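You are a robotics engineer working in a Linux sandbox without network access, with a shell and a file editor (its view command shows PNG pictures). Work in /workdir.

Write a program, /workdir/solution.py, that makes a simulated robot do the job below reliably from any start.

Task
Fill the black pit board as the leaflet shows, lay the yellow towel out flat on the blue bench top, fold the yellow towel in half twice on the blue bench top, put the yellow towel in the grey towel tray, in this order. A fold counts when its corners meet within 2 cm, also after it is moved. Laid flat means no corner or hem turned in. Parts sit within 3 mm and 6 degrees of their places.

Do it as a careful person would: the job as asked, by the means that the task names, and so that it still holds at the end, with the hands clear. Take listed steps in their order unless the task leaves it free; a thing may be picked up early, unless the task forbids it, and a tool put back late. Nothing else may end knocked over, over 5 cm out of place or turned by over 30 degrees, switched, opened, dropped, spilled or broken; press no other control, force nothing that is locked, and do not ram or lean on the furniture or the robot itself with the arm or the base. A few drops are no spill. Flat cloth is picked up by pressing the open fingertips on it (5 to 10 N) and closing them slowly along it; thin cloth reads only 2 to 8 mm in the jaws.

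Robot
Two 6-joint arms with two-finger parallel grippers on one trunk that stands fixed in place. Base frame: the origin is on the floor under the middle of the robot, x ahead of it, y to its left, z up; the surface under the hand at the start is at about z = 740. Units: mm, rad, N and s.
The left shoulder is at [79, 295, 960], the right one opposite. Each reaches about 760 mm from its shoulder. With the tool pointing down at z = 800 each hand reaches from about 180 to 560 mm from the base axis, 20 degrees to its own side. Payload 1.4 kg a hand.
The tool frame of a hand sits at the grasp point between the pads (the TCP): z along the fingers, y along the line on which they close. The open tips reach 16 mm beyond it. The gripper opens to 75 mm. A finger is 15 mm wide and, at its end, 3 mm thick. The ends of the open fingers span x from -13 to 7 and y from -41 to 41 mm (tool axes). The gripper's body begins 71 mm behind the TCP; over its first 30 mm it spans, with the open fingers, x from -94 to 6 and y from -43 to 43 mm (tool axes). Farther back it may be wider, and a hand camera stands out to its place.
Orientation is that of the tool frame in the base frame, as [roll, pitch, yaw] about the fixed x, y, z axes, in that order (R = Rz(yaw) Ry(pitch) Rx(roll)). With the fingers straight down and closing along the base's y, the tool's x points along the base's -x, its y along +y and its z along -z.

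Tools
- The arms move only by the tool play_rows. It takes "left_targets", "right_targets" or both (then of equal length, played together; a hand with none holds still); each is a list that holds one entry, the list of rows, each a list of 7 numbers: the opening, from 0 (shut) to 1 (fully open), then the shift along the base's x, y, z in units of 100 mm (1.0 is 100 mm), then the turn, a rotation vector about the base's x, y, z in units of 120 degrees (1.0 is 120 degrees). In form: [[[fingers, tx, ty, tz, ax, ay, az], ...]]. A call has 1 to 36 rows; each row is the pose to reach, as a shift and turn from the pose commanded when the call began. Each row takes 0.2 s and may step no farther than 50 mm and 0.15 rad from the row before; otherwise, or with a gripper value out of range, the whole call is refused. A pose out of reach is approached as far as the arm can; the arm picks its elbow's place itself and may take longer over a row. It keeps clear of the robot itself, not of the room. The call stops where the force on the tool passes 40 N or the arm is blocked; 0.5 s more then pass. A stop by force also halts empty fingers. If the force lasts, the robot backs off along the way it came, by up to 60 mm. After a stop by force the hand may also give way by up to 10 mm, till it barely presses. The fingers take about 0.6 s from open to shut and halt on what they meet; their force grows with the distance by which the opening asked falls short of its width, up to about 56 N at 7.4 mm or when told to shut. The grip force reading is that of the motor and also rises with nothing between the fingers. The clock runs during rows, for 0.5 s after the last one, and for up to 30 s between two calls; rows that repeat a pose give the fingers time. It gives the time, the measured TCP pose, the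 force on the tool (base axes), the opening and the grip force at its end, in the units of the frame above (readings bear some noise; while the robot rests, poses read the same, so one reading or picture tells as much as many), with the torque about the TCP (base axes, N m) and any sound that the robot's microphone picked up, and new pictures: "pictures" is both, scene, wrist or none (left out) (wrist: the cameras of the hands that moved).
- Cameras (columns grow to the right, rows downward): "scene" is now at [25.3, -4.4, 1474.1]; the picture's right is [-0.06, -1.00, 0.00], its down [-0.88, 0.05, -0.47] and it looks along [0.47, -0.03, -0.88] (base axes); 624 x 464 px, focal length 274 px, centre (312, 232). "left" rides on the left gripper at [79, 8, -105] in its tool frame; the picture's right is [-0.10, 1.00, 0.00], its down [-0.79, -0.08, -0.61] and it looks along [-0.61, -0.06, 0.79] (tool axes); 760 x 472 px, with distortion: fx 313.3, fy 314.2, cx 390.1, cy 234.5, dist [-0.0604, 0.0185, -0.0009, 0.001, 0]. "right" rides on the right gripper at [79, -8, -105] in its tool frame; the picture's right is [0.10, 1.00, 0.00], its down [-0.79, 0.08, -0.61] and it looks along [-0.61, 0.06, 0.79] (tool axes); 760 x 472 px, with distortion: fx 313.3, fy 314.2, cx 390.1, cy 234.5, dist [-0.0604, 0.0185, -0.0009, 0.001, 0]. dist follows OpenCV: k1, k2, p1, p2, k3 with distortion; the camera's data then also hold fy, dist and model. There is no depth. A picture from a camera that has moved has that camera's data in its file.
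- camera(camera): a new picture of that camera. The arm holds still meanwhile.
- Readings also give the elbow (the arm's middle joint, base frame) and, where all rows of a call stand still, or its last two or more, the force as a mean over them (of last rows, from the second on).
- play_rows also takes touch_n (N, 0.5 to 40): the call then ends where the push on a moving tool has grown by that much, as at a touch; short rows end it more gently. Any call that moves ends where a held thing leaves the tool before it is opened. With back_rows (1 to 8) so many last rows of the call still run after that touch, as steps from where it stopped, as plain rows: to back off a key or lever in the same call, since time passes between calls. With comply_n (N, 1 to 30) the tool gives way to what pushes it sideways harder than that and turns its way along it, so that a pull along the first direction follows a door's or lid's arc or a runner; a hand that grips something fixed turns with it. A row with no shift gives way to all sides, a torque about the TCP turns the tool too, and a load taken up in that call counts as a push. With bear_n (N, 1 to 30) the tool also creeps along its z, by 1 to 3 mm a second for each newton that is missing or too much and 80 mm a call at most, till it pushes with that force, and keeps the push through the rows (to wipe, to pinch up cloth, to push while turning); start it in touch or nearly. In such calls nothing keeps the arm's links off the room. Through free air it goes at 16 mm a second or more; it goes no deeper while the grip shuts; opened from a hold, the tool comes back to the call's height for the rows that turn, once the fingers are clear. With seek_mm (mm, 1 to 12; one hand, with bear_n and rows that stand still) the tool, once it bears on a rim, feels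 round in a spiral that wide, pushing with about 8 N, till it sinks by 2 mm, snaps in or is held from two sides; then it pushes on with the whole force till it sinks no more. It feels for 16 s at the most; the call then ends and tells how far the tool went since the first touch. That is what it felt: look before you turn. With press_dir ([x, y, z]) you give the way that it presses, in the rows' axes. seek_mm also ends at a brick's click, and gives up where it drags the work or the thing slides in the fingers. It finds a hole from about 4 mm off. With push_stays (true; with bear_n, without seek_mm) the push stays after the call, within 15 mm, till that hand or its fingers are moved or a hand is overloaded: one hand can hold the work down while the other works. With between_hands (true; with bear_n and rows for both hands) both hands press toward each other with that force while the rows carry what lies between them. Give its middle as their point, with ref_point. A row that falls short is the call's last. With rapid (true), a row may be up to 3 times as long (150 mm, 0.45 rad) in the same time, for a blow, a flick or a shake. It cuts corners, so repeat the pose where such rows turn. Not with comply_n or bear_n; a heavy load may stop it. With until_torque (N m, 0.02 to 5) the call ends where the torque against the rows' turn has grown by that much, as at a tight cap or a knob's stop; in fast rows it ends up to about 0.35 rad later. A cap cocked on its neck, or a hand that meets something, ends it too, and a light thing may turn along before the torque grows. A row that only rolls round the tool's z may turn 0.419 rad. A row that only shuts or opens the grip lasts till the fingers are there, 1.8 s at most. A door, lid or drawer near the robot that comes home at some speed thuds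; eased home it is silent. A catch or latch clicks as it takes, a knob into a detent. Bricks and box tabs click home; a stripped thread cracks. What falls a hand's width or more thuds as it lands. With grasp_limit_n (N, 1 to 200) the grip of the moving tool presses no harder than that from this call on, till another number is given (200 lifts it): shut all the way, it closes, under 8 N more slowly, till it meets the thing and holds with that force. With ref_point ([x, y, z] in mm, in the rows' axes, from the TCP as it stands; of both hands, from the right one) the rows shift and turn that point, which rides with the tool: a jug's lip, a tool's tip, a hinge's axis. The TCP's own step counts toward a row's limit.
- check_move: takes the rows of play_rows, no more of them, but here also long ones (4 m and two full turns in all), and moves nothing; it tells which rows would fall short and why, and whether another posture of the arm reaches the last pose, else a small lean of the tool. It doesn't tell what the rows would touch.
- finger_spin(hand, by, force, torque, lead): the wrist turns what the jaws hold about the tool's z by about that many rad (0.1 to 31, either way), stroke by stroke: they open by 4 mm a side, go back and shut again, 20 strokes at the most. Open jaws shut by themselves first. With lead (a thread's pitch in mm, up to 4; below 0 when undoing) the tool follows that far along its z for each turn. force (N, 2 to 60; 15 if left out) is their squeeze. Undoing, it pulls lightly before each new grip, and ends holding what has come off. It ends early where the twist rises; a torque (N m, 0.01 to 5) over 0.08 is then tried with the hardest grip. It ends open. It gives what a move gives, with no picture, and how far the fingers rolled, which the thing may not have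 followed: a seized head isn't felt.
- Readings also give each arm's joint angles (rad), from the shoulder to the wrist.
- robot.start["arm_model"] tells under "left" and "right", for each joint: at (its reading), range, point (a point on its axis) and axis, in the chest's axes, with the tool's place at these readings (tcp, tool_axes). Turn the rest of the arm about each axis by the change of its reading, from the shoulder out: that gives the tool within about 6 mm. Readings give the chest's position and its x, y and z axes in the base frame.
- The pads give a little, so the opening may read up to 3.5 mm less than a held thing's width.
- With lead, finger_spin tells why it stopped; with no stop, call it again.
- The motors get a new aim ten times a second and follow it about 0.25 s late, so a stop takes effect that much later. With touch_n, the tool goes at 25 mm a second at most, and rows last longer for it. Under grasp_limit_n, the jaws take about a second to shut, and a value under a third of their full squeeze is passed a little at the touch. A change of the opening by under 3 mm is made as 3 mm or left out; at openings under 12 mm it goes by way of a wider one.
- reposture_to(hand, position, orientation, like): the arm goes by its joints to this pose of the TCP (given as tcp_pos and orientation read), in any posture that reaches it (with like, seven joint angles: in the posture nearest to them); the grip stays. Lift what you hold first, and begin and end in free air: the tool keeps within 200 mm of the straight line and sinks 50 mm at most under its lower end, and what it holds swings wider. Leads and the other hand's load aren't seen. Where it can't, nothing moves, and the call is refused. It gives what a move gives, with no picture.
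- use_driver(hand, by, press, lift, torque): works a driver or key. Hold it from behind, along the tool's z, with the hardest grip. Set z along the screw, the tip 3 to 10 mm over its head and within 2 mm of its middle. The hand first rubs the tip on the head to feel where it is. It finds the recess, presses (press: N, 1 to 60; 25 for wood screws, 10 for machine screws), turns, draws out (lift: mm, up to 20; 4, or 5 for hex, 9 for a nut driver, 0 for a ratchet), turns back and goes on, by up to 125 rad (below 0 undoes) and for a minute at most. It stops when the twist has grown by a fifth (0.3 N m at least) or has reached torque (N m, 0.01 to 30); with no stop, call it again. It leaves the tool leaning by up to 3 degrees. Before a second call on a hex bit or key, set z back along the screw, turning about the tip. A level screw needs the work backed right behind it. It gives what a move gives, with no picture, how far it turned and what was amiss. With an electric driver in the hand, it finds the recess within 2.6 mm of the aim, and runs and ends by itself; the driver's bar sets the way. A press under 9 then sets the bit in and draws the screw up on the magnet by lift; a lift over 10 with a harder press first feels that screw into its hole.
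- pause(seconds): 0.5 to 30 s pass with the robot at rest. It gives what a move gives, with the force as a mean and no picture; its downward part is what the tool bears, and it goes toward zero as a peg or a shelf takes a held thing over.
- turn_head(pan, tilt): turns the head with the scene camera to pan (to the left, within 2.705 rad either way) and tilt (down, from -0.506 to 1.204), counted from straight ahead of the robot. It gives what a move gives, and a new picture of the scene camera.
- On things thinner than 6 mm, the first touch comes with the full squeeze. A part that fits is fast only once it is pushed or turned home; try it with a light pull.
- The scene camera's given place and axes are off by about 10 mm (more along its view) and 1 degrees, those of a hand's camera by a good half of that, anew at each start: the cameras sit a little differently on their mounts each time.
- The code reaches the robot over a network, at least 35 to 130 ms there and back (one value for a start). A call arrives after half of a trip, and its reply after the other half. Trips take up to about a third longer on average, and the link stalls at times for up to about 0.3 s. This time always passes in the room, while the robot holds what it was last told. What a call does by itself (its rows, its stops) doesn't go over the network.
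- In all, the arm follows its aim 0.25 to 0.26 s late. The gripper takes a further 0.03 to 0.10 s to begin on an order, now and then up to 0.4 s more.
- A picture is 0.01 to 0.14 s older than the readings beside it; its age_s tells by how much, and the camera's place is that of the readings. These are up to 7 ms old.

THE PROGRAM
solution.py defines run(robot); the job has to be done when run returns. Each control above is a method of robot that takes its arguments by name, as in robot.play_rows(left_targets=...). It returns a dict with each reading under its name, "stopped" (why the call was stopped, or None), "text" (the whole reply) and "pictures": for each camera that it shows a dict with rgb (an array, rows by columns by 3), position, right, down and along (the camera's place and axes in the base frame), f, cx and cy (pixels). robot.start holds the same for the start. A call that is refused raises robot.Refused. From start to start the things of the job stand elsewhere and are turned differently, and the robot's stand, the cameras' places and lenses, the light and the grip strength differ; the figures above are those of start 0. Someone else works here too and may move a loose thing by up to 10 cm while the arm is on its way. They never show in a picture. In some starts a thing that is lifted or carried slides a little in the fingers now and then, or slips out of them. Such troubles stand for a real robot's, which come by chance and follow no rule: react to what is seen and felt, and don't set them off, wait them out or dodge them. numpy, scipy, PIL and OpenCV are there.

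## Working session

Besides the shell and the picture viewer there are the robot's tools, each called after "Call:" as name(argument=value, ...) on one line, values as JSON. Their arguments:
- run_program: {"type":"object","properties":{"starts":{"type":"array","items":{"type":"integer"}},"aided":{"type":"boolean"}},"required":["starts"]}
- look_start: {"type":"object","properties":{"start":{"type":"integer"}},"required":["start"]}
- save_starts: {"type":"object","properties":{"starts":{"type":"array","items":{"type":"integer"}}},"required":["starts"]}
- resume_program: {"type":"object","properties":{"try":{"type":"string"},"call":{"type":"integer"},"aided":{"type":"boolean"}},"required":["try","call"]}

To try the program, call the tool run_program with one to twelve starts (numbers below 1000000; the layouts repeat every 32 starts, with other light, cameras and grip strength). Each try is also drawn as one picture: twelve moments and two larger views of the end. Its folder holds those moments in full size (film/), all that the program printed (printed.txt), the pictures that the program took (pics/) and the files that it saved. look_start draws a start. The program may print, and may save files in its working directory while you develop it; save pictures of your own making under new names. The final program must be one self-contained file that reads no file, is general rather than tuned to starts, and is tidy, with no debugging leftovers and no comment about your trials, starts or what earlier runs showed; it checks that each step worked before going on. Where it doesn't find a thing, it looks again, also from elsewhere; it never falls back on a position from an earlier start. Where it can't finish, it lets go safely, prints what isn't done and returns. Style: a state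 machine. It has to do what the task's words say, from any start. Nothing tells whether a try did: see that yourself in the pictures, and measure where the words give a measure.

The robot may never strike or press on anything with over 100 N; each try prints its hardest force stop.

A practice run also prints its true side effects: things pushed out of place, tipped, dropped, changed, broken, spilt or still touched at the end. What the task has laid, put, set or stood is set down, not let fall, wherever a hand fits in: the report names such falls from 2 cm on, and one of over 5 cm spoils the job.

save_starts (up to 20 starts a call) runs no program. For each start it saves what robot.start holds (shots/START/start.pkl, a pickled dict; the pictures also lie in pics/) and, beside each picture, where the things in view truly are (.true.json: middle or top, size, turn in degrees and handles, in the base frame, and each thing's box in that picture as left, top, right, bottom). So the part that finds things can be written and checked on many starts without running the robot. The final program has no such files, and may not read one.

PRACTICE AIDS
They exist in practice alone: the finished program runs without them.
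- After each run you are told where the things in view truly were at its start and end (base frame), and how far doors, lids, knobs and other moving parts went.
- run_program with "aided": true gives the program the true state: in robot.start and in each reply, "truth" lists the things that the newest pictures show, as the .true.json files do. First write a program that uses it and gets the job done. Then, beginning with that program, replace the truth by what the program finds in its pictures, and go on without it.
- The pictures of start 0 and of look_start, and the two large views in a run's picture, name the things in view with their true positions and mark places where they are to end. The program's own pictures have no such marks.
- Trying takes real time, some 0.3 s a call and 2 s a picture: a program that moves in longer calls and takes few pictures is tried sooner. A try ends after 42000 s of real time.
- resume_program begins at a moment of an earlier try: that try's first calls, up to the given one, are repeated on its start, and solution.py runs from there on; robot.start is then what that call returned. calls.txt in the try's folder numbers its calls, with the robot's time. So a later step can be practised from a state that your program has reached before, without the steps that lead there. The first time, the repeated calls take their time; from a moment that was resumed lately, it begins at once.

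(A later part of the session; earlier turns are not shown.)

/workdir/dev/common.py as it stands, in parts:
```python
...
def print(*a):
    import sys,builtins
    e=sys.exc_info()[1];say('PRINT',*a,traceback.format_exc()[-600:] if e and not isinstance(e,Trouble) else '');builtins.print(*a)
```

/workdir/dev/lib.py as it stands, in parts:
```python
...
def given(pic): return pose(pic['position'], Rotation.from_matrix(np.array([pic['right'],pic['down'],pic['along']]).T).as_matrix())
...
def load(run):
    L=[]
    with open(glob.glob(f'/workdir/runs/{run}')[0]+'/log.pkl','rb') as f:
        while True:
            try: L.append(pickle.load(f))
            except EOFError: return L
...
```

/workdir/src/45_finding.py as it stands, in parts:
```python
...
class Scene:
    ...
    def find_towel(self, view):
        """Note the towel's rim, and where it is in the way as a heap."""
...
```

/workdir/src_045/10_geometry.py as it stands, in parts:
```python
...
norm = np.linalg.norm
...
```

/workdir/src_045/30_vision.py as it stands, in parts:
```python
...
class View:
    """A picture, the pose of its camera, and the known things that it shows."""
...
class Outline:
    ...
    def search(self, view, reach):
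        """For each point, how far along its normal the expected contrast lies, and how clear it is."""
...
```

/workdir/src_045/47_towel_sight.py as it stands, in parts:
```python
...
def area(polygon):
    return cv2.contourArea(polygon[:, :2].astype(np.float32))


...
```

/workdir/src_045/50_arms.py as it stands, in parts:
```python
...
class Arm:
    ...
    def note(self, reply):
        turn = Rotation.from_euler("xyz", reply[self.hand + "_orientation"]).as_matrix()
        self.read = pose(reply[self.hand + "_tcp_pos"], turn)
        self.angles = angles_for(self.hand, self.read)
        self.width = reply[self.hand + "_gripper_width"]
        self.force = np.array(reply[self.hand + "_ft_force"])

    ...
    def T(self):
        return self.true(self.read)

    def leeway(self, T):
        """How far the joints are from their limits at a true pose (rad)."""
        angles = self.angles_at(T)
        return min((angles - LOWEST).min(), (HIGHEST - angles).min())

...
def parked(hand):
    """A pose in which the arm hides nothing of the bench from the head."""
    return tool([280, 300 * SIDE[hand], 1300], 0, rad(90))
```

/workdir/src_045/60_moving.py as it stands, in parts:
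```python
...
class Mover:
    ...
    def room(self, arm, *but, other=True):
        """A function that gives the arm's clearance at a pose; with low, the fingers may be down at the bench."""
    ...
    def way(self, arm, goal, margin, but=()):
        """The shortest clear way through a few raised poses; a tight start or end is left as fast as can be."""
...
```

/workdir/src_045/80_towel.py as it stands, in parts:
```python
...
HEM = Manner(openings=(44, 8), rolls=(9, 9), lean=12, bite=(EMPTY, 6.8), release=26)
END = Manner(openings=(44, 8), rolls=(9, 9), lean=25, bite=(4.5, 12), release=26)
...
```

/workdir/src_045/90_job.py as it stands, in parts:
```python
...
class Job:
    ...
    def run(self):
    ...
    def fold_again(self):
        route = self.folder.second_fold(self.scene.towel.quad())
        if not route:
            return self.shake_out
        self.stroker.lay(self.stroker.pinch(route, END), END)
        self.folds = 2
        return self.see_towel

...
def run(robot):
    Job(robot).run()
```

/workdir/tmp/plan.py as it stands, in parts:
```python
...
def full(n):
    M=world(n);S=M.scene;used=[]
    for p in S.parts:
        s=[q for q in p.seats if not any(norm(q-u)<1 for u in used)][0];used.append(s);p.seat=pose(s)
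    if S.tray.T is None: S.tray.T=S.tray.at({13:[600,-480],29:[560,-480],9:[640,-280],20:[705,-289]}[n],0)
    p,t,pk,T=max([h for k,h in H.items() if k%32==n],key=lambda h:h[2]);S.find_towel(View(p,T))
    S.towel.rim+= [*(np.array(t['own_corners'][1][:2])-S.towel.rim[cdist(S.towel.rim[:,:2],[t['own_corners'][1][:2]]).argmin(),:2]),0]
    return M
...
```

View /workdir/tmp/a.png

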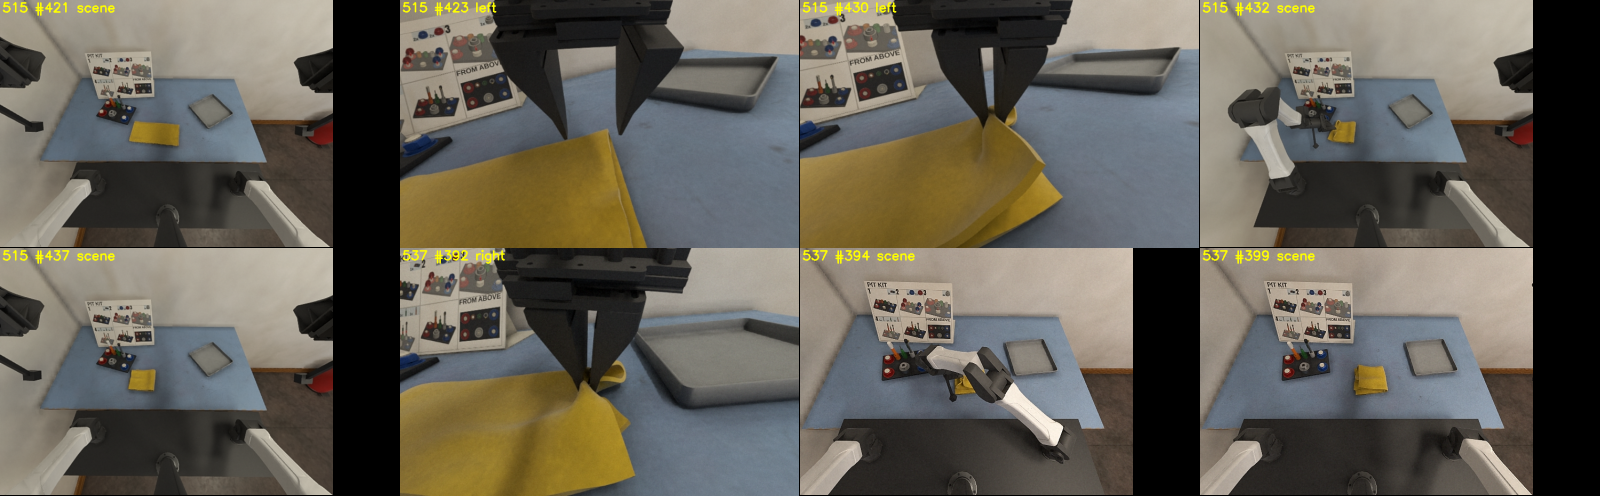

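```bash
cd /workdir; cat > tmp/pst5.py <<'E'
import glob,re,ast,numpy as np,math
np.set_printoptions(precision=2,suppress=True,linewidth=200)
R=[]
for f in sorted(glob.glob('/workdir/runs/04[0-5]_start*/log.txt')):
    L=open(f).read().split('\n');run=f.split('/')[-2];D={}
    for i,l in enumerate(L):
        m=re.search(r"displacement \('(\w)', array\(\[(.*?)\]\), (.*)\)",l)
        if m: D[m[1]]=(np.array([float(x) for x in m[2].split(',')]),float(m[3]))
        m=re.search(r'>fold_again.*sides \[(.*?)\] flaw (\d+) q01 (\[\[.*?\]\]).*pairs (.*)',l)
        if m: S=m
        m=re.search(r'#(\d+) shut END (\[.*\]) was',l)
        if not m: continue
        h=ast.literal_eval(m[2])[0];lif=None
        P=[[ast.literal_eval(x) for x in p.split('+')] for p in S[4].split(' ')]
        for l2 in L[i+1:]:
            if 'shut END' in l2: break
            m3=re.search(r'lifted .*pairs (\[.*?\])',l2)
            if m3: lif=ast.literal_eval(m3[1])
            m2=re.search(r'>(\w+) area.* at (\[.*?\]) rel (\[\[.*\]\]) GAP (\d+) flat (\d+)',l2)
            if m2:
                at=np.array(ast.literal_eval(m2[2]));rel=np.array(ast.literal_eval(m2[3]))
                q=np.array(ast.literal_eval(S[3]));al=(q[0]-q[1])/np.linalg.norm(q[0]-q[1]);ah=np.array([al[1],-al[0]])
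                over=(rel[1,:2]+rel[2,:2])@al/2;fw=(rel[1,:2]+rel[2,:2])@ah/2
                R.append((run,h[0],5.5*(run[:3]=='045'),(at[:2]-P[0][0][:2])@al,(np.array(lif[:2])-P[0][0][:2])@al if lif else 0,np.array(h[6][:2])@al,D[h[0]][0]@al,h[7],over,fw,rel[0,:2]@al,(q[0]-P[0][0][:2])@al,(q[1]-P[1][0][:2])@al,np.array(h[6][:2])@ah,D[h[0]][0]@ah,rel[0,:2]@ah,int(h[2].split('/')[1])))
                break
print('goal drag draglift miss disp w | over fw | L1 q0err q1err missx dispx L1x lean')
for r in R: print(r[0][:3],r[0][-3:],r[1],*['%5.1f'%x for x in r[2:]])
G=[r for r in R if '537' not in r[0] and abs(r[3])<30]
A=np.array([r[2:] for r in G],float);lh=np.array([r[1]=='l' for r in G])*1.;y=A[:,6]-A[:,0]
print('over',y.mean(),y.std())
for name,cols in (('drag',[1]),('miss',[3]),('disp',[4]),('w',[5]),('miss,disp',[3,4]),('miss,disp,w',[3,4,5]),('q',[9,10]),('drag,q,w',[1,9,10,5])):
    X=np.c_[np.ones(len(y)),lh,A[:,cols]];b=np.linalg.lstsq(X,y,rcond=None)[0];print(name,b,(y-X@b).std())
y=A[:,7];print('fw',y.mean(),y.std())
for name,cols in (('',[]),('miss',[11]),('disp',[12]),('both',[11,12]),('lean',[14]),('L1x',[13])):
    X=np.c_[np.ones(len(y)),lh,A[:,cols]];b=np.linalg.lstsq(X,y,rcond=None)[0];print(name,b,(y-X@b).std())
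E
python tmp/pst5.py
```

```text
goal drag draglift miss disp w | over fw | L1 q0err q1err missx dispx L1x lean
040 419 l   0.0  -6.8  -8.0  -5.0   0.0   6.5   3.2  10.1   6.7   8.0   2.0   0.8   0.0   9.2  25.0
040 420 l   0.0  -9.9  -9.1  -7.2   0.2   7.6   8.2   5.5   5.6  10.9   2.4   2.6  -2.5   7.4  25.0
040 424 r   0.0  -9.4  -8.5  -2.9   3.6   8.5   1.2   9.6   5.3   6.1   3.4   3.4   6.1  11.7  35.0
040 425 l   0.0  -8.2  -9.0  -6.9  -2.7   8.5   7.4   9.2   7.4   8.0  -0.1   2.3  -4.9   9.7  25.0
040 427 r   0.0  -8.9  -8.0  -2.1   2.4   5.0   1.1   7.6   4.4   4.0   1.2   2.9   2.6  12.2  35.0
040 430 r   0.0 -10.0  -8.0  -4.1   2.3   8.7   4.3   6.2   5.7   6.0   3.1   1.8   5.1   8.2  15.0
040 435 l   0.0  -4.0  -6.0  -7.0  -2.6   8.2  -0.4  -3.0   5.7   5.1   1.1   0.7   2.4   8.2  35.0
040 438 r   0.0  -7.0  -5.0   2.0   0.0   6.7   3.9   6.5   5.9   6.0   1.0   4.0   0.0  15.1  42.0
040 442 r   0.0  -9.0  -8.0  -5.0   0.0   8.5  -4.5  14.5   8.1   5.0   2.0   3.0   5.0  17.0  25.0
040 445 r   0.0  -6.8  -7.0  -3.5   0.0   5.1   2.8  11.4   7.8   8.1   1.4   4.7   0.0  11.9  35.0
041 453 l   0.0  -8.0  -8.0  -8.0  -2.5   5.8   1.5  -3.5   6.0   7.0  -0.0   2.1   0.0   3.0  25.0
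041 460 l   0.0  -9.1  -8.0  -9.9  -2.5   5.6   3.1   5.4   5.2   6.0  -0.0   3.2   0.1   7.9  25.0
041 463 l   0.0  -0.5  -6.0  -6.9  -5.6   8.4  -2.0   0.2   4.0   6.2   1.5   0.9  -4.3   7.6  42.0
041 463 l   0.0  -4.4  -5.9  -5.8  -5.8   8.4  -2.3  -1.6   3.3   5.1   0.8   2.0  -4.1   1.5  42.0
041 464 r   0.0  -8.5  -7.5  -1.4   2.4   6.4   2.9   9.4   6.1   5.6   1.2   1.7   0.6   8.7  35.0
041 466 l   0.0  -4.0  -4.0  -5.0  -0.0   7.2  -1.0   1.5   1.0   6.0   0.0  -0.0   2.5   0.0  35.0
041 468 l   0.0 -15.3 -16.2  -9.8  -2.0   5.2  10.8   2.5   3.7   5.1   2.4   3.0   5.2   6.7  25.0
041 469 l   0.0  -7.4  -6.9  -7.9  -2.1   8.5   0.5   0.5   2.2   6.0  -0.1   1.6   5.2   2.9  42.0
041 471 l   0.0  -7.2  -7.0  -7.9  -2.5   6.0   5.8   6.2   4.3   8.0   0.7   2.4   0.1   5.8  25.0
041 472 l   0.0  -8.2  -8.0  -5.9  -4.7   7.5   0.0   0.5   3.4   6.0   1.0   2.4   5.3   5.8  25.0
041 476 r   0.0  -6.7  -8.2  -2.3   1.0   7.9   0.5  10.8   3.9   2.2 -292.2   1.6   7.8  17.0  15.0
045 515 l   5.5 -14.4 -12.1 -10.6  -2.7   5.6  23.0  -1.3   4.8   8.4   1.1   5.1  -2.2  -2.5  25.0
045 518 l   5.5  -5.0  -5.0  -5.9  -4.7   8.4   0.3  -3.0   5.3   5.0   3.8   1.3   5.2   6.7  25.0
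045 521 l   5.5 -10.1  -9.0  -8.0  -2.5   8.8   9.5  -0.6   3.1   7.0  -0.0   1.1   0.0   5.0  25.0
045 524 l   5.5  -6.1  -7.0  -9.0  -2.5   8.4   7.1   1.8   6.1   7.9  -0.1   1.2   0.1   2.8  25.0
045 527 l   5.5  -1.9  -7.0  -6.8  -6.0   8.9   7.3   0.3   4.9   8.2   0.1   1.6  -3.7  -1.2  35.0
045 532 l   5.5  -8.3  -8.0  -7.0  -2.5   6.2  14.2  12.7   9.0  12.1 -10.9   0.4   0.1  -0.5  25.0
045 535 l   5.5  -4.3  -6.9  -5.9  -2.6   5.5  14.8   5.3   9.0  13.0   1.4   1.3  -2.4   0.6  25.0
045 537 r   5.5 -52.6  -5.9  -1.1   4.9   4.7   9.1  30.0   9.9  11.0  -5.2   2.0   2.7   1.5  25.0
045 541 r   5.5  -3.0  -4.0  -2.8  -2.4   8.8   4.8   6.8   8.4  10.2   0.6   4.1   2.6   8.6  35.0
over 2.893320933225532 4.733049503742079
drag [-6.01  2.85 -0.95] 3.48789617449811
miss [-0.77 -1.66 -0.83] 4.40225833402595
disp [0.3  5.98 0.94] 4.308220593625003
w [14.59  2.29 -1.83] 3.912977708310309
miss,disp [-1.58  2.08 -0.78  0.9 ] 4.115787941159171
miss,disp,w [10.19  1.09 -0.69  0.55 -1.53] 3.6306732990555854
q [-5.41  1.05  1.07 -0.01] 4.0131995963102165
drag,q,w [-7.83  1.6  -0.9   1.13 -0.02 -0.7 ] 2.2265024567358824
fw 4.536722046880501 5.080005464206922
 [ 9.2  -6.76] 4.004821659705369
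miss [10.19 -7.16 -0.33] 3.988428469151957
disp [ 9.82 -7.36 -0.19] 3.9620091027991635
both [11.36 -8.06 -0.47 -0.23] 3.9298089469832584
lean [14.33 -6.95 -0.17] 3.8032837509998427
L1x [ 5.72 -4.5   0.28] 3.8787115459620916
```

```bash
cd /workdir; cat > tmp/pst6.py <<'E'
import glob,re,ast,numpy as np,math
from scipy.spatial.distance import pdist
from scipy.optimize import minimize
np.set_printoptions(precision=2,suppress=True,linewidth=200)
R=[]
for f in sorted(glob.glob('/workdir/runs/04[0-5]_start*/log.txt')):
    L=open(f).read().split('\n');run=f.split('/')[-2];D={}
    for i,l in enumerate(L):
        m=re.search(r"displacement \('(\w)', array\(\[(.*?)\]\), (.*)\)",l)
        if m: D[m[1]]=np.array([float(x) for x in m[2].split(',')])
        m=re.search(r'#(\d+) shut END (\[.*\]) was',l)
        if not m: continue
        h=ast.literal_eval(m[2])[0];out=[];w2=None
        for l2 in L[i+1:]:
            if 'shut END' in l2: break
            m3=re.search(r'lifted \[\(([\d.]+)',l2)
            if m3 and w2 is None: w2=float(m3[1])
            m2=re.search(r'>(\w+) area.* at (\[.*?\]) rel (\[\[.*\]\]) GAP (\d+) flat (\d+)',l2)
            if m2: out.append(np.array(ast.literal_eval(m2[3]),float)[:,:2])
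        if out and '537' not in run and abs(out[-1]).max()<40:
            b,t=out[0],out[-1].copy()
            if '515' in run: t=t[[1,0,2]]
            if run[:3]!='045':
                s=np.array([[-5,1.5],[-1+1.5-1.5,-2+1.5+5.5],[1.5-1.5,1.5+5.5]]);b=b+s;t=t+s
            R.append((run,h[0]=='l',h[7],w2,h[6][1],D[h[0]][1],b,t))
print([(r[2],r[3]) for r in R])
for nm,k in (('old',lambda r:r[0][:3]!='045'),('new',lambda r:r[0][:3]=='045')):
  for lh in (1,0):
    X=[r for r in R if k(r) and r[1]==lh];print(nm,lh,len(X),np.mean([r[6] for r in X],0).ravel(),np.mean([r[7] for r in X],0).ravel())
def gaps(p):
    G=[]
    for run,lh,w,w2,ms,dp,b,t in R:
        d=np.array([p[2] if lh else p[3],p[0]+p[1]*(w-7.2)+p[4]*(ms+6)]);s=np.array([[p[5],p[6]],d+[p[7],p[8]],d])
        G.append([pdist(np.vstack([[0,0],x+s])).max() for x in (b,t)])
    return np.array(G)
f=lambda p:(1/(1+np.exp(-(gaps(p).max(1)-20)/2))).mean()
print('now',f(np.zeros(9)),(gaps(np.zeros(9)).max(1)>20).sum(),len(R))
for idx in ([0],[0,1],[0,2,3],[0,1,2,3],[0,1,2,3,4],[0,1,2,3,5,6,7,8]):
    def g(x): p=np.zeros(9);p[idx]=x;return p
    r=minimize(lambda x:f(g(x)),np.full(len(idx),-.1),method='Powell');G=gaps(g(r.x));print(idx,r.x,round(r.fun,3),(G.max(1)>20).sum(),G.mean(0),np.sort(G.max(1))[-5:])
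E
python tmp/pst6.py
```

```text
[(6.5, 6.5), (7.6, 7.0), (8.5, 8.5), (8.5, 8.1), (5.0, 5.0), (8.7, 5.5), (8.2, 7.7), (6.7, 6.4), (8.5, 8.5), (5.1, 5.1), (5.8, 5.8), (5.6, 5.6), (8.4, 8.0), (6.4, 6.2), (7.2, 6.8), (5.2, 5.2), (8.5, 5.2), (6.0, 5.2), (7.5, 6.6), (7.9, 7.0), (5.6, 5.6), (8.4, 7.8), (8.8, 5.2), (8.4, 8.0), (8.9, 8.1), (6.2, 6.2), (5.5, 5.1), (8.8, 5.5)]
old 1 12 [ 0.75  5.92  2.08 12.83  2.58  5.25] [-0.33  5.75 -0.58  6.67 -1.17 -1.25]
old 0 8 [ 7.    8.62  8.12 12.62  9.25  4.5 ] [4.88 8.38 4.25 8.62 6.12 0.75]
new 1 7 [ 2.    6.    3.71 14.57  2.29  6.86] [ 1.86  7.   -1.86 11.29 -0.57  2.71]
new 0 1 [ 9.  8.  3.  9. 11.  0.] [ 7.  6. -4.  3.  4. -4.]
now 0.2361675944676363 5 28
[0] [-3.38] 0.169 1 [14.02 14.2 ] [18.85 19.05 19.58 19.98 23.7 ]
[0, 1] [-3.73  1.46] 0.149 1 [13.59 14.14] [18.33 18.43 18.87 19.56 21.03]
[0, 2, 3] [-3.01 -0.91 -3.04] 0.16 1 [13.81 14.09] [18.44 18.96 19.54 19.69 24.12]
[0, 1, 2, 3] [-3.49  1.44 -0.49 -2.8 ] 0.143 1 [13.39 14.14] [18.26 18.4  18.87 19.46 21.43]
[0, 1, 2, 3, 4] [-3.53  1.47 -0.28 -3.58  0.45] 0.137 0 [13.27 14.04] [18.29 18.87 19.18 19.21 19.26]
[0, 1, 2, 3, 5, 6, 7, 8] [-1.77  2.56  0.05 -2.49 -1.37 -6.36 -1.06 -7.8 ] 0.032 0 [10.26 10.56] [14.82 14.98 15.34 15.44 16.56]
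```

```bash
cd /workdir; cat > tmp/pst7.py <<'E'
import glob,re,ast,numpy as np,math
np.set_printoptions(precision=1,suppress=True,linewidth=200)
R=[]
for f in sorted(glob.glob('/workdir/runs/0[34][0-9]_start*/log.txt')):
    L=open(f).read().split('\n');run=f.split('/')[-2];lg=None;sh=None
    for i,l in enumerate(L):
        m=re.search(r'shut HEM (\[.*\]) was (\[\[.*\]\])',l)
        if m: sh=ast.literal_eval(m[1]);c0=np.array(ast.literal_eval(m[2]))
        m=re.search(r"letgo (\[\('l'.*\('r'.*?\)\]) (.*)",l)
        if m: lg=ast.literal_eval(m[1]);lgp=m[2]
        m=re.search(r'>fold_again.*sides \[(.*?)\] flaw (\d+) q01 (\[\[.*?\]\]).*pairs (.*)',l)
        if not m: continue
        P=[[np.array(ast.literal_eval(x)) for x in p.split('+')] for p in m[4].split(' ')]
        if len(P)!=2 or not lg or not sh: continue
        lo=np.linalg.norm((P[0][0]-P[1][0])[:2]);up=np.linalg.norm((P[0][0]+P[0][1]-P[1][0]-P[1][1])[:2])
        hands=np.linalg.norm(np.subtract(lg[0][1],lg[1][1])[:2]);h0=np.linalg.norm(np.add(sh[0][1],sh[0][6][:2])-np.add(sh[1][1],sh[1][6][:2]))
        res=''
        for l2 in L[i+1:]:
            if '>fold' in l2: break
            m2=re.search(r'>(\w+) area.* at (\[.*?\]) rel (\[\[.*\]\]) GAP (\d+) flat (\d+)',l2)
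            if m2:
                rel=np.array(ast.literal_eval(m2[3]));res='sum %d  L1 %d L2-L3 %d z %s gap %s'%(rel[0,1]+rel[1,1]-rel[2,1],rel[0,1],rel[1,1]-rel[2,1],rel[:,2],m2[5]);break
        R.append((up,'%s lower %.0f upper %.0f hands %.0f->%.0f'%(run[:3]+run[-3:],lo,up,h0,hands),P[0][1],P[1][1],res))
for r in sorted(R,key=lambda r:r[0]): print(*r[1:])
E
python tmp/pst7.py
```

```text
Traceback (most recent call last):
  File "/workdir/tmp/pst7.py", line 10, in <module>
    if m: lg=ast.literal_eval(m[1]);lgp=m[2]
             ~~~~~~~~~~~~~~~~^^^^^^
ValueError: malformed node or string on line 1: <ast.Call object at 0x7f403935bdd0>
```

```bash
cd /workdir; sed -i 's#runs/0\[34\]\[0-9\]_start#runs/04[0-9]_start#' tmp/pst7.py; python tmp/pst7.py
```

```text
045518 lower 297 upper 281 hands 244->247 [ 9  5 12] [10 21  6] sum 4  L1 5 L2-L3 -1 z [ 6 18 22] gap 13
041469 lower 298 upper 283 hands 252->251 [3 1 5] [-7 16 11] sum 5  L1 2 L2-L3 3 z [ 6 13 19] gap 4
041468 lower 299 upper 288 hands 249->250 [6 2 9] [-7 14  3] sum 8  L1 3 L2-L3 5 z [ 4 15 20] gap 13
041463 lower 294 upper 290 hands 251->249 [10  2  5] [-7  8  3] sum 17  L1 3 L2-L3 14 z [ 5 17 23] gap 15
040419 lower 296 upper 290 hands 252->251 [13  6  4] [-2 12  6] sum 12  L1 7 L2-L3 5 z [ 4 21 26] gap 14
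045541 lower 294 upper 290 hands 265->267 [11  8  9] [-15  13   6] sum 17  L1 8 L2-L3 9 z [ 6 11 19] gap 12
045521 lower 298 upper 290 hands 257->252 [8 2 6] [-1 10  7] sum 12  L1 3 L2-L3 9 z [ 4 10 18] gap 14
045524 lower 297 upper 290 hands 248->251 [3 5 3] [-1 12  6] sum 22  L1 6 L2-L3 16 z [ 3 18 21] gap 19
045527 lower 297 upper 290 hands 251->254 [3 4 6] [-9 13  1] sum 13  L1 5 L2-L3 8 z [ 5 16 21] gap 11
040424 lower 297 upper 291 hands 254->252 [11  7  5] [-11   8   4] sum 13  L1 8 L2-L3 5 z [ 5 15 20] gap 13
041463 lower 295 upper 291 hands 251->252 [3 3 6] [-9  9  7] sum 17  L1 3 L2-L3 14 z [ 5 10 18] gap 14
040435 lower 296 upper 291 hands 252->252 [ 8  6 11] [-3 11  5] sum 7  L1 6 L2-L3 1 z [ 6 16 22] gap 13
041466 lower 295 upper 291 hands 250->253 [ 2  2 11] [-6  6 12] sum 17  L1 1 L2-L3 16 z [ 6 10 22] gap 16
040420 lower 297 upper 291 hands 255->254 [9 5 5] [-10  10   2] sum 21  L1 6 L2-L3 15 z [ 4 18 22] gap 16
045535 lower 294 upper 291 hands 255->256 [ 2 10  7] [-14  13   4] sum 18  L1 9 L2-L3 9 z [ 5  9 27] gap 20
041464 lower 296 upper 292 hands 253->253 [8 7 8] [-11   7   3] sum 18  L1 8 L2-L3 10 z [ 6 15 22] gap 13
041471 lower 296 upper 292 hands 252->255 [8 3 5] [-8  8  3] sum 19  L1 4 L2-L3 15 z [ 4 17 22] gap 15
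040430 lower 298 upper 292 hands 266->266 [9 5 5] [-6 11  5] sum 19  L1 6 L2-L3 13 z [ 4 11 21] gap 14
040427 lower 298 upper 292 hands 254->253 [13  4  5] [-7  9  6] sum 20  L1 5 L2-L3 15 z [ 4 11 23] gap 15
041453 lower 296 upper 292 hands 252->253 [6 2 5] [-12   6   2] 
041460 lower 297 upper 292 hands 250->252 [ 8  5 11] [ 3 10  7] sum 15  L1 5 L2-L3 10 z [ 8 18 24] gap 11
041472 lower 298 upper 292 hands 265->263 [7 2 6] [-2  8  7] sum 17  L1 3 L2-L3 14 z [ 5 13 24] gap 14
041453 lower 298 upper 292 hands 243->250 [ 3  5 10] [18 11  4] sum 11  L1 6 L2-L3 5 z [ 7  9 20] gap 9
041476 lower 298 upper 292 hands 268->269 [11  6  7] [-11   8   3] 
040438 lower 296 upper 292 hands 254->254 [15  6  4] [-8 10  3] sum 16  L1 6 L2-L3 10 z [ 5 16 21] gap 16
040445 lower 297 upper 292 hands 267->269 [12  8  4] [-8 11  4] sum 17  L1 9 L2-L3 8 z [ 6 12 20] gap 14
040442 lower 296 upper 293 hands 262->268 [18  7  5] [-6 11  4] sum 11  L1 8 L2-L3 3 z [ 6 15 20] gap 19
045537 lower 295 upper 293 hands 252->257 [ 4 11  3] [-18  13   4] 
040425 lower 296 upper 294 hands 255->255 [12  6  5] [-2  9  6] sum 19  L1 7 L2-L3 12 z [ 5 15 21] gap 18
045515 lower 299 upper 295 hands 248->250 [-1  4  6] [-4  9  9] sum 13  L1 5 L2-L3 8 z [ 5  6 19] gap 27
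```

```bash
cd /workdir; python dev/replay.py 045_start528 296 src_045; cat > tmp/dl.py <<'E'
exec(open('/workdir/dev/lib.py').read())
import __main__
J=pickle.load(open('/workdir/tmp/job_045_start528_296.pkl','rb'));L=load('045_start528')
p=L[376][2]['pictures']['scene'];J.scene.find_towel(View(p,given(p)@J.rig.head_error))
for h,a in J.arms.items():
    a.note(L[391][2]);a.aim=L[392][3][h]['aim'];a.opening=50
M=J.mover
for h,a in J.arms.items():
    print(h,a.T[:3,3],a.angles,a.leeway(a.T),M.room(a)(a.T),M.room(a,other=False)(a.T),M.room(a,J.scene.heap,other=False)(a.T))
    for m in (0,3):
        M.misses=m
        try: print(len(M.way(a,parked(h),25)))
        except Trouble as e: print(e)
E
python tmp/dl.py; grep -n -B6 -A3 "no clear way" runs/045_start541/log.txt | cut -c1-200 | head -30
```

```text
saved 296
left [360.05 -72.04 866.03] [-0.95  0.83  1.11  0.96 -0.18  0.01] 0.5717829179117259 21.12484942739266 47.625936888376486 68.40152934213947
56
56
right [ 522.98 -232.49  846.81] [0.23 0.49 1.81 0.28 0.41 0.92] 1.1279842038689776 21.12484942739266 27.941326501571552 60.35137614344387
there is no clear way for the arm
there is no clear way for the arm
1-  40   6.1 #7 get_ready 
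2: 169  40.4 #25 PRINT Setback: there is no clear way for the arm. 
3- 194  47.8 #26 recover 
4- 218  53.6 #33 get_ready 
5- 324  87.0 #51 calib right [6.7, 6.9, 6.0, 4.6, 2.5, 2.6, 1.5, 1.6] [-5.9  1.2 -0.7] [488.5 124.7 740. ] []
```

```bash
cd /workdir; grep -n "\.way(\|step_aside\|\.park()" src/*.py; head -20 src/10_geometry.py; grep -n "def meeting" -A48 src/70_parts.py
```

```text
src/60_moving.py:109:            self.step_aside(other)
src/60_moving.py:110:        if self.rig.play({arm: self.way(arm, goal, margin, but)}, 0.75 if arm.held else 1.0, rest, trust=0.5):
src/60_moving.py:113:    def step_aside(self, arm):
src/60_moving.py:115:            if self.rig.play({arm: self.way(arm, aside(arm.hand), 25)}, trust=0.5):
src/60_moving.py:120:        ways = {arm: self.way(arm, parked(hand), 25) for hand, arm in self.arms.items()}
src/70_parts.py:399:        self.mover.step_aside(giver)
src/90_job.py:44:        self.mover.park()
src/90_job.py:65:        self.mover.park()
src/90_job.py:217:        self.mover.park()
import collections
import contextlib
import copy
import itertools
import math
import typing

import cv2
import numpy as np
from scipy.ndimage import gaussian_filter1d, maximum_filter1d
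from scipy.optimize import least_squares
from scipy.sparse.csgraph import shortest_path
from scipy.spatial import ConvexHull
from scipy.spatial.distance import cdist
from scipy.spatial.transform import Rotation

BENCH = 740.0
BENCH_HALF = np.array([350.0, 650.0])
SIDE = {"left": 1, "right": -1}
OTHER = {"left": "right", "right": "left"}
336:    def meeting(self, giver, taker, leans):
337-        """The best (cost, giver's pose, taker's pose, taker's hold) for passing a part on, low over the bench."""
338-        part, choices = giver.held, []
339-        backs = {giver: pose([0, 0, -50]), taker: pose([0, 0, -part.clear - 12])}
340-        holds = [(cost, hold) for lean, cost in leans.items() for hold in upright_holds(part, lean)]
341-        holds = [(cost + crowding(hands_apart(part, giver.hold, hold), 1.0), hold) for cost, hold in holds]
342-        holds = sorted(holds, key=lambda entry: entry[0])[: 4 if isinstance(part, Pen) else 24]
343-        turns = Rotation.random(1500, random_state=0).as_matrix()
344-        turns = turns[turns[:, 2, 2] < 0.2]
345-        near = max(300, self.scene.bounds()[0][0] + 60)
346-        places = itertools.cycle(itertools.product((near, near + 70), (-120, -40, 40), (830, 870, 930, 1000)))
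347-        for R, place in zip(turns, places):
348-            G = pose(place, R)
349-            own = strain(giver, G) + (place[2] - 830) / 60 + giver.distance(G) / 8 + self.mover.whim(G)
350-            for cost, hold in holds if own < 10 else ():
351-                T = G @ giver.hold @ inv(hold)
352-                apart = strain(taker, T @ backs[taker]) + strain(giver, G @ backs[giver])
353-                choices.append((own + cost + max(strain(taker, T), apart), G, T, hold))
354-        rooms = {arm: self.mover.room(arm, other=False) for arm in (giver, taker)}
355-
356-        def tightness(choice):
357-            G, T, wide = choice[1], choice[2], max(giver.width, part.width) + 2 * PLAY
358-            around = [rooms[a](P @ back, wide) for a, P in ((giver, G), (taker, T)) for back in (pose(), backs[a])]
359-            arms = gap_between(giver.balls(G, wide, False), taker.balls(T, wide))
360-            return crowding(min(around) - 12) + crowding(arms, 1.0)
361-
362-        return least_costly(choices, tightness)
363-
364-    def reach_for(self, taker, giver, hold):
365-        """Bring the open jaws round the part in the other hand. A shiny one is taken on trust more than by sight."""
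366-        part, taker.opening = giver.held, giver.held.width + 2 * PLAY
367-        shiny = any(solid.shiny for solid in part.solids)
368-        spread = [1.5, 1.5, 4, 0.7, 0.7, 0.7] if shiny else [5, 5, 5, 0.7, 0.7, 0.7]
369-        T = prior = shifted(part.T, self.disparity[giver])
370-        self.mover.travel(taker, T @ inv(hold) @ pose([0, 0, -part.clear - 12]), margin=20)
371-        for back in (part.clear - 25, 20, 0):
372-            self.check_hold(giver)
373-            view = self.rig.hand_view(taker).among(self.scene.things(part) + gripper(giver.T, giver.width))
374-            starts = [T] + [pose(S[:3, 3], T[:3, :3]) for _, S in slide(view, part.held_solids, [T], 30, BENCH_BLUE)]
375-            fits = [Fit([view], part.held_solids, start, spread, prior, behind=BENCH_BLUE) for start in starts]
376-            fit = max(fits, key=lambda fit: fit.count)
377-            T = fit.T if fit.share > 0.45 and fit.count > 25 else T
378-            self.rig.settle({taker: T @ inv(hold) @ pose([0, 0, -back])}, 1.5, 1 if back else 2, 0.3)
379-        if not shiny:
380-            self.disparity[giver] = np.clip(part.middle(T) - part.middle(), -10, 10)
381-        part.T = T
382-
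383-    def hand_over(self, giver, taker, leans):
384-        """Pass a part to the other hand, which takes it from its upper end."""
```

```bash
cd /workdir; for f in runs/04[0125]_start*; do echo "$(basename $f) strokes $(grep -c ' >[a-z]' $f/log.txt) setbacks $(grep -c Setback $f/printed.txt) $(tail -1 $f/log.txt | cut -c1-50)"; done; cat runs/04[0125]_start*/printed.txt | grep Setback | sort | uniq -c | sort -rn
```

```text
040_start419 strokes 11 setbacks 2 3983 727.4 #475 PRINT The board is filled, and the
040_start420 strokes 9 setbacks 2 3773 659.3 #497 PRINT The board is filled, and the
040_start421 strokes 11 setbacks 9 3514 813.6 #601 PRINT Not done: the towel is not f
040_start424 strokes 7 setbacks 0 3184 591.8 #439 PRINT The board is filled, and the
040_start425 strokes 8 setbacks 1 3505 660.1 #473 PRINT The board is filled, and the
040_start427 strokes 9 setbacks 0 4287 744.2 #481 PRINT The board is filled, and the
040_start430 strokes 12 setbacks 1 4385 738.0 #502 PRINT Not done: the towel is not i
040_start435 strokes 10 setbacks 0 3668 678.8 #447 PRINT The board is filled, and the
040_start436 strokes 0 setbacks 3 1815 448.0 #289 PRINT Not done: the blue wheel nut
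040_start438 strokes 9 setbacks 1 3861 717.9 #481 PRINT The board is filled, and the
040_start442 strokes 8 setbacks 1 4098 786.6 #520 PRINT The board is filled, and the
040_start445 strokes 8 setbacks 0 2893 600.0 #401 PRINT The board is filled, and the
041_start453 strokes 16 setbacks 0 5942 944.9 #638 PRINT The board is filled, and the
041_start460 strokes 8 setbacks 11 5931 1123.7 #799 PRINT The board is filled, and th
041_start463 strokes 18 setbacks 9 6818 1234.5 #784 PRINT Not done: the towel is not 
041_start464 strokes 6 setbacks 0 3488 533.6 #383 PRINT The board is filled, and the
041_start466 strokes 8 setbacks 2 5033 741.7 #537 PRINT The board is filled, and the
041_start468 strokes 7 setbacks 0 4161 584.6 #423 PRINT The board is filled, and the
041_start469 strokes 7 setbacks 1 3805 583.2 #397 PRINT The board is filled, and the
041_start471 strokes 13 setbacks 6 5686 884.9 #577 PRINT Not done: the towel is not f
041_start472 strokes 6 setbacks 4 5063 799.0 #592 PRINT The board is filled, and the
041_start475 strokes 13 setbacks 1 5627 910.9 #594 PRINT Not done: the towel is not f
041_start476 strokes 11 setbacks 1 5219 749.3 #508 PRINT The board is filled, and the
041_start479 strokes 18 setbacks 7 5770 969.8 #618 PRINT Not done: the towel is not f
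042_start480 strokes 22 setbacks 4 5745 1134.6 #694 PRINT The board is filled, and th
042_start482 strokes 0 setbacks 3 1690 536.5 #349 PRINT Not done: the socket is not 
042_start485 strokes 7 setbacks 0 2310 570.8 #413 PRINT The board is filled, and the
042_start488 strokes 10 setbacks 1 3417 764.5 #490 PRINT The board is filled, and the
042_start491 strokes 8 setbacks 0 2780 689.3 #477 PRINT The board is filled, and the
042_start494 strokes 15 setbacks 3 3597 816.4 #526 PRINT The board is filled, and the
042_start497 strokes 0 setbacks 17  818 301.7 #252 PRINT Not done: the paint marker i
042_start499 strokes 9 setbacks 0 2833 650.9 #426 PRINT The board is filled, and the
042_start502 strokes 8 setbacks 0 2464 613.4 #431 PRINT The board is filled, and the
042_start506 strokes 8 setbacks 1 2641 642.5 #447 PRINT The board is filled, and the
042_start507 strokes 7 setbacks 1 3104 750.4 #539 PRINT The board is filled, and the
042_start511 strokes 8 setbacks 0 2645 591.0 #413 PRINT The board is filled, and the
045_start513 strokes 0 setbacks 5 2570 657.4 #438 PRINT Not done: the paint marker i
045_start515 strokes 9 setbacks 1 3576 675.9 #470 PRINT The board is filled, and the
045_start516 strokes 11 setbacks 17 3412 708.1 #499 PRINT Not done: the towel is not f
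045_start518 strokes 8 setbacks 0 3342 632.5 #430 PRINT The board is filled, and the
045_start521 strokes 6 setbacks 0 2944 571.2 #393 PRINT The board is filled, and the
045_start524 strokes 8 setbacks 0 3122 611.7 #438 PRINT The board is filled, and the
045_start527 strokes 6 setbacks 0 2802 564.9 #395 PRINT The board is filled, and the
045_start528 strokes 6 setbacks 17 2550 583.0 #405 PRINT Not done: the towel is not f
045_start532 strokes 8 setbacks 1 3439 636.1 #430 PRINT The board is filled, and the
045_start535 strokes 21 setbacks 4 7818 1148.0 #664 PRINT The board is filled, and th
045_start537 strokes 9 setbacks 2 3226 657.5 #430 PRINT The board is filled, and the
045_start541 strokes 8 setbacks 2 3442 706.9 #450 PRINT The board is filled, and the
     38 Setback: there is no clear way for the arm.
     24 Setback: a pinch has not taken the layers it should.
     21 Setback: the towel is not where it was seen.
     19 Setback: the arm was stopped on its way.
      8 Setback: the pit board is not to be seen.
      8 Setback: the arm met something.
      6 Setback: DROPPED.
      3 Setback: the socket did not go home.
      2 Setback: the towel is out of reach.
      2 Setback: the towel has slipped or caught on something.
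      2 Setback: the red wheel nut is not in the jaws.
      2 Setback: the pressure tester is not in the jaws.
      2 Setback: the pressure tester cannot be taken where it lies.
      1 Setback: the valve tool is not in the jaws.
      1 Setback: the pressure tester did not go home.
      1 Setback: the paint marker did not go home.
      1 Setback: the bench's edges are unclear.
```

```bash
cd /workdir; tail -28 runs/045_start513/log.txt | cut -c1-170; cat > tmp/s513.py <<'E'
exec(open('/workdir/dev/lib.py').read())
L=load('045_start513')
for n,(c,k,r,st) in enumerate(L,1):
    if r.get('stopped'):
        print(n,r['stopped'][:60],[(h[0],st[h]['T'][:3,3].round(),st[h]['width']) for h in st],'before',[(h[0],L[n-2][3][h]['T'][:3,3].round()) for h in st])
E
python tmp/s513.py; sed -n 383,425p src/70_parts.py
```

```text
1476 407.9 #320 uncover_part 
1570 445.2 #336 locate ('paint marker', False, False)
1570 445.2 #336 pinch TROUBLE the towel is out of reach
1570 445.2 #336 uncover_part TROUBLE the towel is out of reach
1570 445.2 #336 PRINT Setback: the towel is out of reach. 
1583 450.2 #339 recover 
1660 484.9 #355 locate ('paint marker', False, False)
1667 488.2 #357 displacement ('r', array([-0.,  5.]), 0.01)
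1750 495.6 #362 shut CORNER [('r', [511, -2], '34/25/-9', '34/35/0', 'miss', [2, 2, 3], [-2, 7, -1], 6.9)] was [[557, 66, 3], [473, -101, 3], [725, -112, 3], [622, 95, 5]
1771 497.0 #363 lifted [(6.3, [509, -1, 24])] [[527, 67, 3], [468, -101, 3], [725, -112, 3], [622, 95, 5]]
1813 499.7 #366 carry ([('r', [580, -28, 40], array([ 2., -0.,  2.]), 6.3)], '[[572, 27, 53], [472, -32, 5], [731, -123, 3], [623, 98, 4]]')
1813 499.7 #366 letgo [('r', [582, -28, 41], 6.3)] [[572, 27, 53], [472, -32, 5], [731, -123, 3], [623, 98, 4]]
1968 516.2 #370 uncover_part 
2079 550.5 #386 locate ('paint marker', False, False)
2080 550.5 #386 pinch TROUBLE the towel is out of reach
2080 550.5 #386 uncover_part TROUBLE the towel is out of reach
2080 550.5 #386 PRINT Setback: the towel is out of reach. 
2098 555.6 #389 recover 
2117 561.6 #391 confirm FAILED
2207 590.6 #405 locate ('paint marker', False, False)
2225 596.4 #407 displacement ('l', array([-2.5, 12.5]), 0.03)
2310 604.4 #412 shut CORNER [('l', [591, 60], '50/25/-9', '38/35/-30', 'miss', [2, 0, 1], [-4, 4, -5], 3.6)] was [[545, 55, 16], [470, -33, 3], [731, -124, 3], [642, 143,
2329 605.9 #413 lifted [(3.6, [592, 64, 21])] [[548, 51, 37], [470, -33, 3], [731, -124, 3], [651, 151, 4]]
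2378 609.6 #416 carry ([('l', [632, 3, 39], array([-3., -1., -2.]), 3.6)], '[[587, 19, 22], [470, -34, 3], [734, -128, 3], [629, 101, 3]]')
2378 609.6 #416 letgo [('l', [629, 3, 38], 3.6)] [[587, 19, 22], [470, -34, 3], [734, -128, 3], [629, 101, 3]]
2438 617.1 #420 uncover_part 
2556 652.5 #436 locate ('paint marker', False, False)
2570 657.4 #438 PRINT Not done: the paint marker is not on the board; the pressure tester is not on the board; the towel is not folded twice; the towel is not in the tray
109 stopped in row 5 (left hand): the held thing left the tool;  [('l', array([409., 336., 807.]), 0.0), ('r', array([ 282., -302., 1298.]), 74.9)] before [('l', array([349., 361., 786.])), ('r', array([ 282., -302., 1298.]))]
129 stopped in row 5 (left hand): the held thing left the tool;  [('l', array([462., 347., 827.]), 0.0), ('r', array([ 281., -301., 1298.]), 50.2)] before [('l', array([363., 358., 784.])), ('r', array([ 281., -301., 1298.]))]
286 stopped in row 12 (right hand): the held thing left the tool [('l', array([596., 299., 864.]), 21.8), ('r', array([ 335., -173.,  803.]), 0.0)] before [('l', array([595., 299., 864.])), ('r', array([ 349., -195.,  780.]))]
    def hand_over(self, giver, taker, leans):
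        """Pass a part to the other hand, which takes it from its upper end."""
        part = giver.held
        self.refit_hold(giver, self.rig.hand_view(giver))
        best = self.meeting(giver, taker, leans)
        if not best:
            raise Trouble(f"the hands cannot meet to pass the {part.name}")
        self.mover.travel(giver, best[1], margin=20)
        self.refit_hold(giver, self.rig.hand_view(giver))
        self.reach_for(taker, giver, best[3])
        self.rig.grip({taker: 0}, grasp_limit_n=SQUEEZE)
        self.note_hold(taker, part)
        self.rig.grip({giver: giver.width + 2 * PLAY}, grasp_limit_n=200)
        giver.held = None
        self.rig.straight({giver: giver.T @ pose([0, 0, -50])}, 0.5)
        self.check_hold(taker)
        self.mover.step_aside(giver)

    def leave_to(self, holder):
        """Open the other hand and draw it back, where it is at the part that this one holds."""
        other = self.mover.other(holder)
        holder.held.T, other.held = holder.T @ holder.hold, None
        if norm(other.T[:3, 3] - holder.T[:3, 3]) < 150:
            self.rig.grip({other: max(other.opening, other.width + 2 * PLAY)}, grasp_limit_n=200)
            self.rig.straight({other: within_reach(other, other.T, other.T @ pose([0, 0, -holder.held.clear]))}, 0.5)

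    def lower(self, arm, goal):
        """Let the held part down in steps till it stalls, as the soft joints lag; gives how far it is from the goal."""
        owed = 0.0
        for _ in range(8):
            height = arm.T[2, 3] - goal[2, 3]
            if height < 1.5 or arm.force[2] > 5 or owed > 18:
                break
            aim = max(height - 14, -1.5)
            self.rig.settle({arm: shifted(goal, UP * aim)}, tries=1, speed=0.2)
            owed += arm.T[2, 3] - goal[2, 3] - aim
        return arm.T[2, 3] - goal[2, 3]

    def let_go(self, arm, rise):
        part, arm.held = arm.held, None
        self.rig.grip({arm: max(arm.width + 9, part.loose)}, grasp_limit_n=200)
        self.rig.settle({arm: shifted(arm.T, UP * rise)}, within=10, tries=2)
```

```bash
cd /workdir; for f in runs/042_start*/log.txt runs/03[89]_start*/log.txt; do grep -E ">(stow|shake_out) area 0.2[4-9]" $f | head -1 | sed -E "s/.*#([0-9]+) >([a-z_]+) (.*) q01[^|]*(\|.* rel )?/$(echo $f | cut -c6-17) \1 \2 \3 /" | cut -c1-140; done; ls runs/042_start485; tail -3 runs/042_start485/printed.txt
```

```text
042_start480 416 shake_out area 0.287 sides [159 155 151 173] flaw 21 
042_start485 388 stow area 0.270 sides [160 155 151 151] flaw 12 
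042_start488 467 stow area 0.248 sides [154 149 144 144] flaw 6 
042_start491 440 stow area 0.257 sides [156 156 146 145] flaw 10 
042_start494 490 stow area 0.264 sides [160 151 150 150] flaw 10 
042_start499 389 stow area 0.264 sides [156 155 152 147] flaw 6 
042_start502 394 stow area 0.256 sides [153 155 145 148] flaw 9 
042_start506 414 stow area 0.269 sides [153 157 147 159] flaw 10 
042_start507 502 stow area 0.276 sides [163 157 151 153] flaw 14 
042_start511 376 stow area 0.261 sides [158 149 144 156] flaw 11 
038_start352 394 stow area 0.269 sides [159 153 146 157] flaw 12 [[6,-4,5],[7,-11,14],[0,4,20]] GAP 20 flat 17
038_start353 443 stow area 0.273 sides [161 156 150 154] flaw 14 [[4,4,4],[11,14,13],[7,-1,21]] GAP 22 flat 18
038_start359 398 stow area 0.264 sides [159 150 147 155] flaw 10 [[5,-5,5],[6,-10,15],[-4,4,22]] GAP 23 flat 17
038_start369 438 stow area 0.283 sides [161 159 150 161] flaw 14 [[8,-3,5],[10,-11,17],[3,3,21]] GAP 23 flat 16
038_start377 384 stow area 0.260 sides [159 149 143 156] flaw 9 [[5,0,5],[-1,-5,15],[-9,14,18]] GAP 25 flat 21
038_start378 400 stow area 0.287 sides [158 160 156 163] flaw 14 [[9,-4,5],[17,-16,16],[5,-2,22]] GAP 28 flat 23
039_start385 472 stow area 0.270 sides [161 156 150 151] flaw 12 [[8,6,3],[6,12,14],[4,1,22]] GAP 22 flat 13
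039_start386 452 stow area 0.274 sides [159 160 151 153] flaw 8 [[9,10,6],[14,3,16],[9,-16,22]] GAP 31 flat 26
039_start391 379 stow area 0.265 sides [159 154 150 148] flaw 7 [[9,7,4],[-5,9,14],[0,5,21]] GAP 22 flat 14
039_start394 524 stow area 0.269 sides [157 160 148 150] flaw 10 [[11,7,6],[8,-3,17],[-2,-16,25]] GAP 33 flat 26
039_start409 389 stow area 0.269 sides [158 156 155 147] flaw 6 [[6,7,5],[-1,16,11],[5,10,22]] GAP 25 flat 16
calls.txt
film
film.png
log.pkl
log.txt
pics
printed.txt
solution.py
The board is filled, and the folded towel lies in the tray.
```

```bash
cd /workdir; ls -t tmp/*.py | head -30; grep -l "488" tmp/*.py dev/*.py | head
```

```text
tmp/s513.py
tmp/dl.py
tmp/pst7.py
tmp/pst6.py
tmp/pst5.py
tmp/pst4.py
tmp/pst3.py
tmp/pst2.py
tmp/pst.py
tmp/hb.py
tmp/h516b.py
tmp/h516.py
tmp/t1.py
tmp/x1.py
tmp/e4.py
tmp/s3.py
tmp/e3.py
tmp/s2.py
tmp/s1.py
tmp/e2.py
tmp/c2.py
tmp/c1.py
tmp/d482b.py
tmp/d482.py
tmp/e1.py
tmp/d497.py
tmp/w8.py
tmp/w7.py
tmp/w6.py
tmp/w5.py
tmp/c1.py
tmp/w8.py
```

```bash
cd /workdir; cat tmp/c1.py | cut -c1-220; echo; cat tmp/c2.py | cut -c1-220; diff src_041/80_towel.py src_042/80_towel.py | grep -E "^[<>]" | cut -c1-150 | head -50
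```

```text
exec(open('/workdir/dev/lib.py').read())
ims=[]
for s in (507,480,485,488,494,499,502,511):
    L=load(f'042_start{s}');P=[r['pictures']['scene'] for c,k,r,st in L if 'scene' in r.get('pictures',{})]
    for p in P[-3:] if s==507 else P[-1:]:
        im=p['rgb'];m=(im[...,0].astype(int)-im[...,2]>70)&(im[...,1].astype(int)-im[...,2]>50);m=cv2.erode(m.astype(np.uint8),np.ones((5,5)));y,x=[int(np.median(a)) for a in np.nonzero(m)]
        ims.append(im[y-50:y+50,x-60:x+60,::-1].copy())
sheet(ims,'tmp/a.png',5,320,270)

exec(open('/workdir/dev/lib.py').read())
for d in sorted(glob.glob('/workdir/runs/04[012]_start*')):
    if 'folded towel lies' not in open(d+'/log.txt').read(): continue
    L=load(os.path.basename(d));P=[r['pictures']['scene'] for c,k,r,st in L if 'scene' in r.get('pictures',{})];del L
    S=Scene();v=View(P[-1],given(P[-1]))
    try: v.T=S.find_bench(v)
    except Trouble: print(d,'bench');continue
    S.find_towel(v);f=S.find(v,S.tray,S.towel.middle,least=0.5)
    if not f: print(d,'tray');continue
    r=apply(inv(f.T),S.towel.rim)[:,:2];q=S.towel.quad()
    print(d[-12:],'mid',apply(inv(f.T),q.mean(0))[:2].round(),'room',([109,104]-abs(r).max(0)).round(),'turn',round(math.degrees(bearing(f.T[:3,0]))),'off',(q.mean(0)-f.T[:3,3])[:2].round(),norm(sides_of(q),axis=1).round
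```

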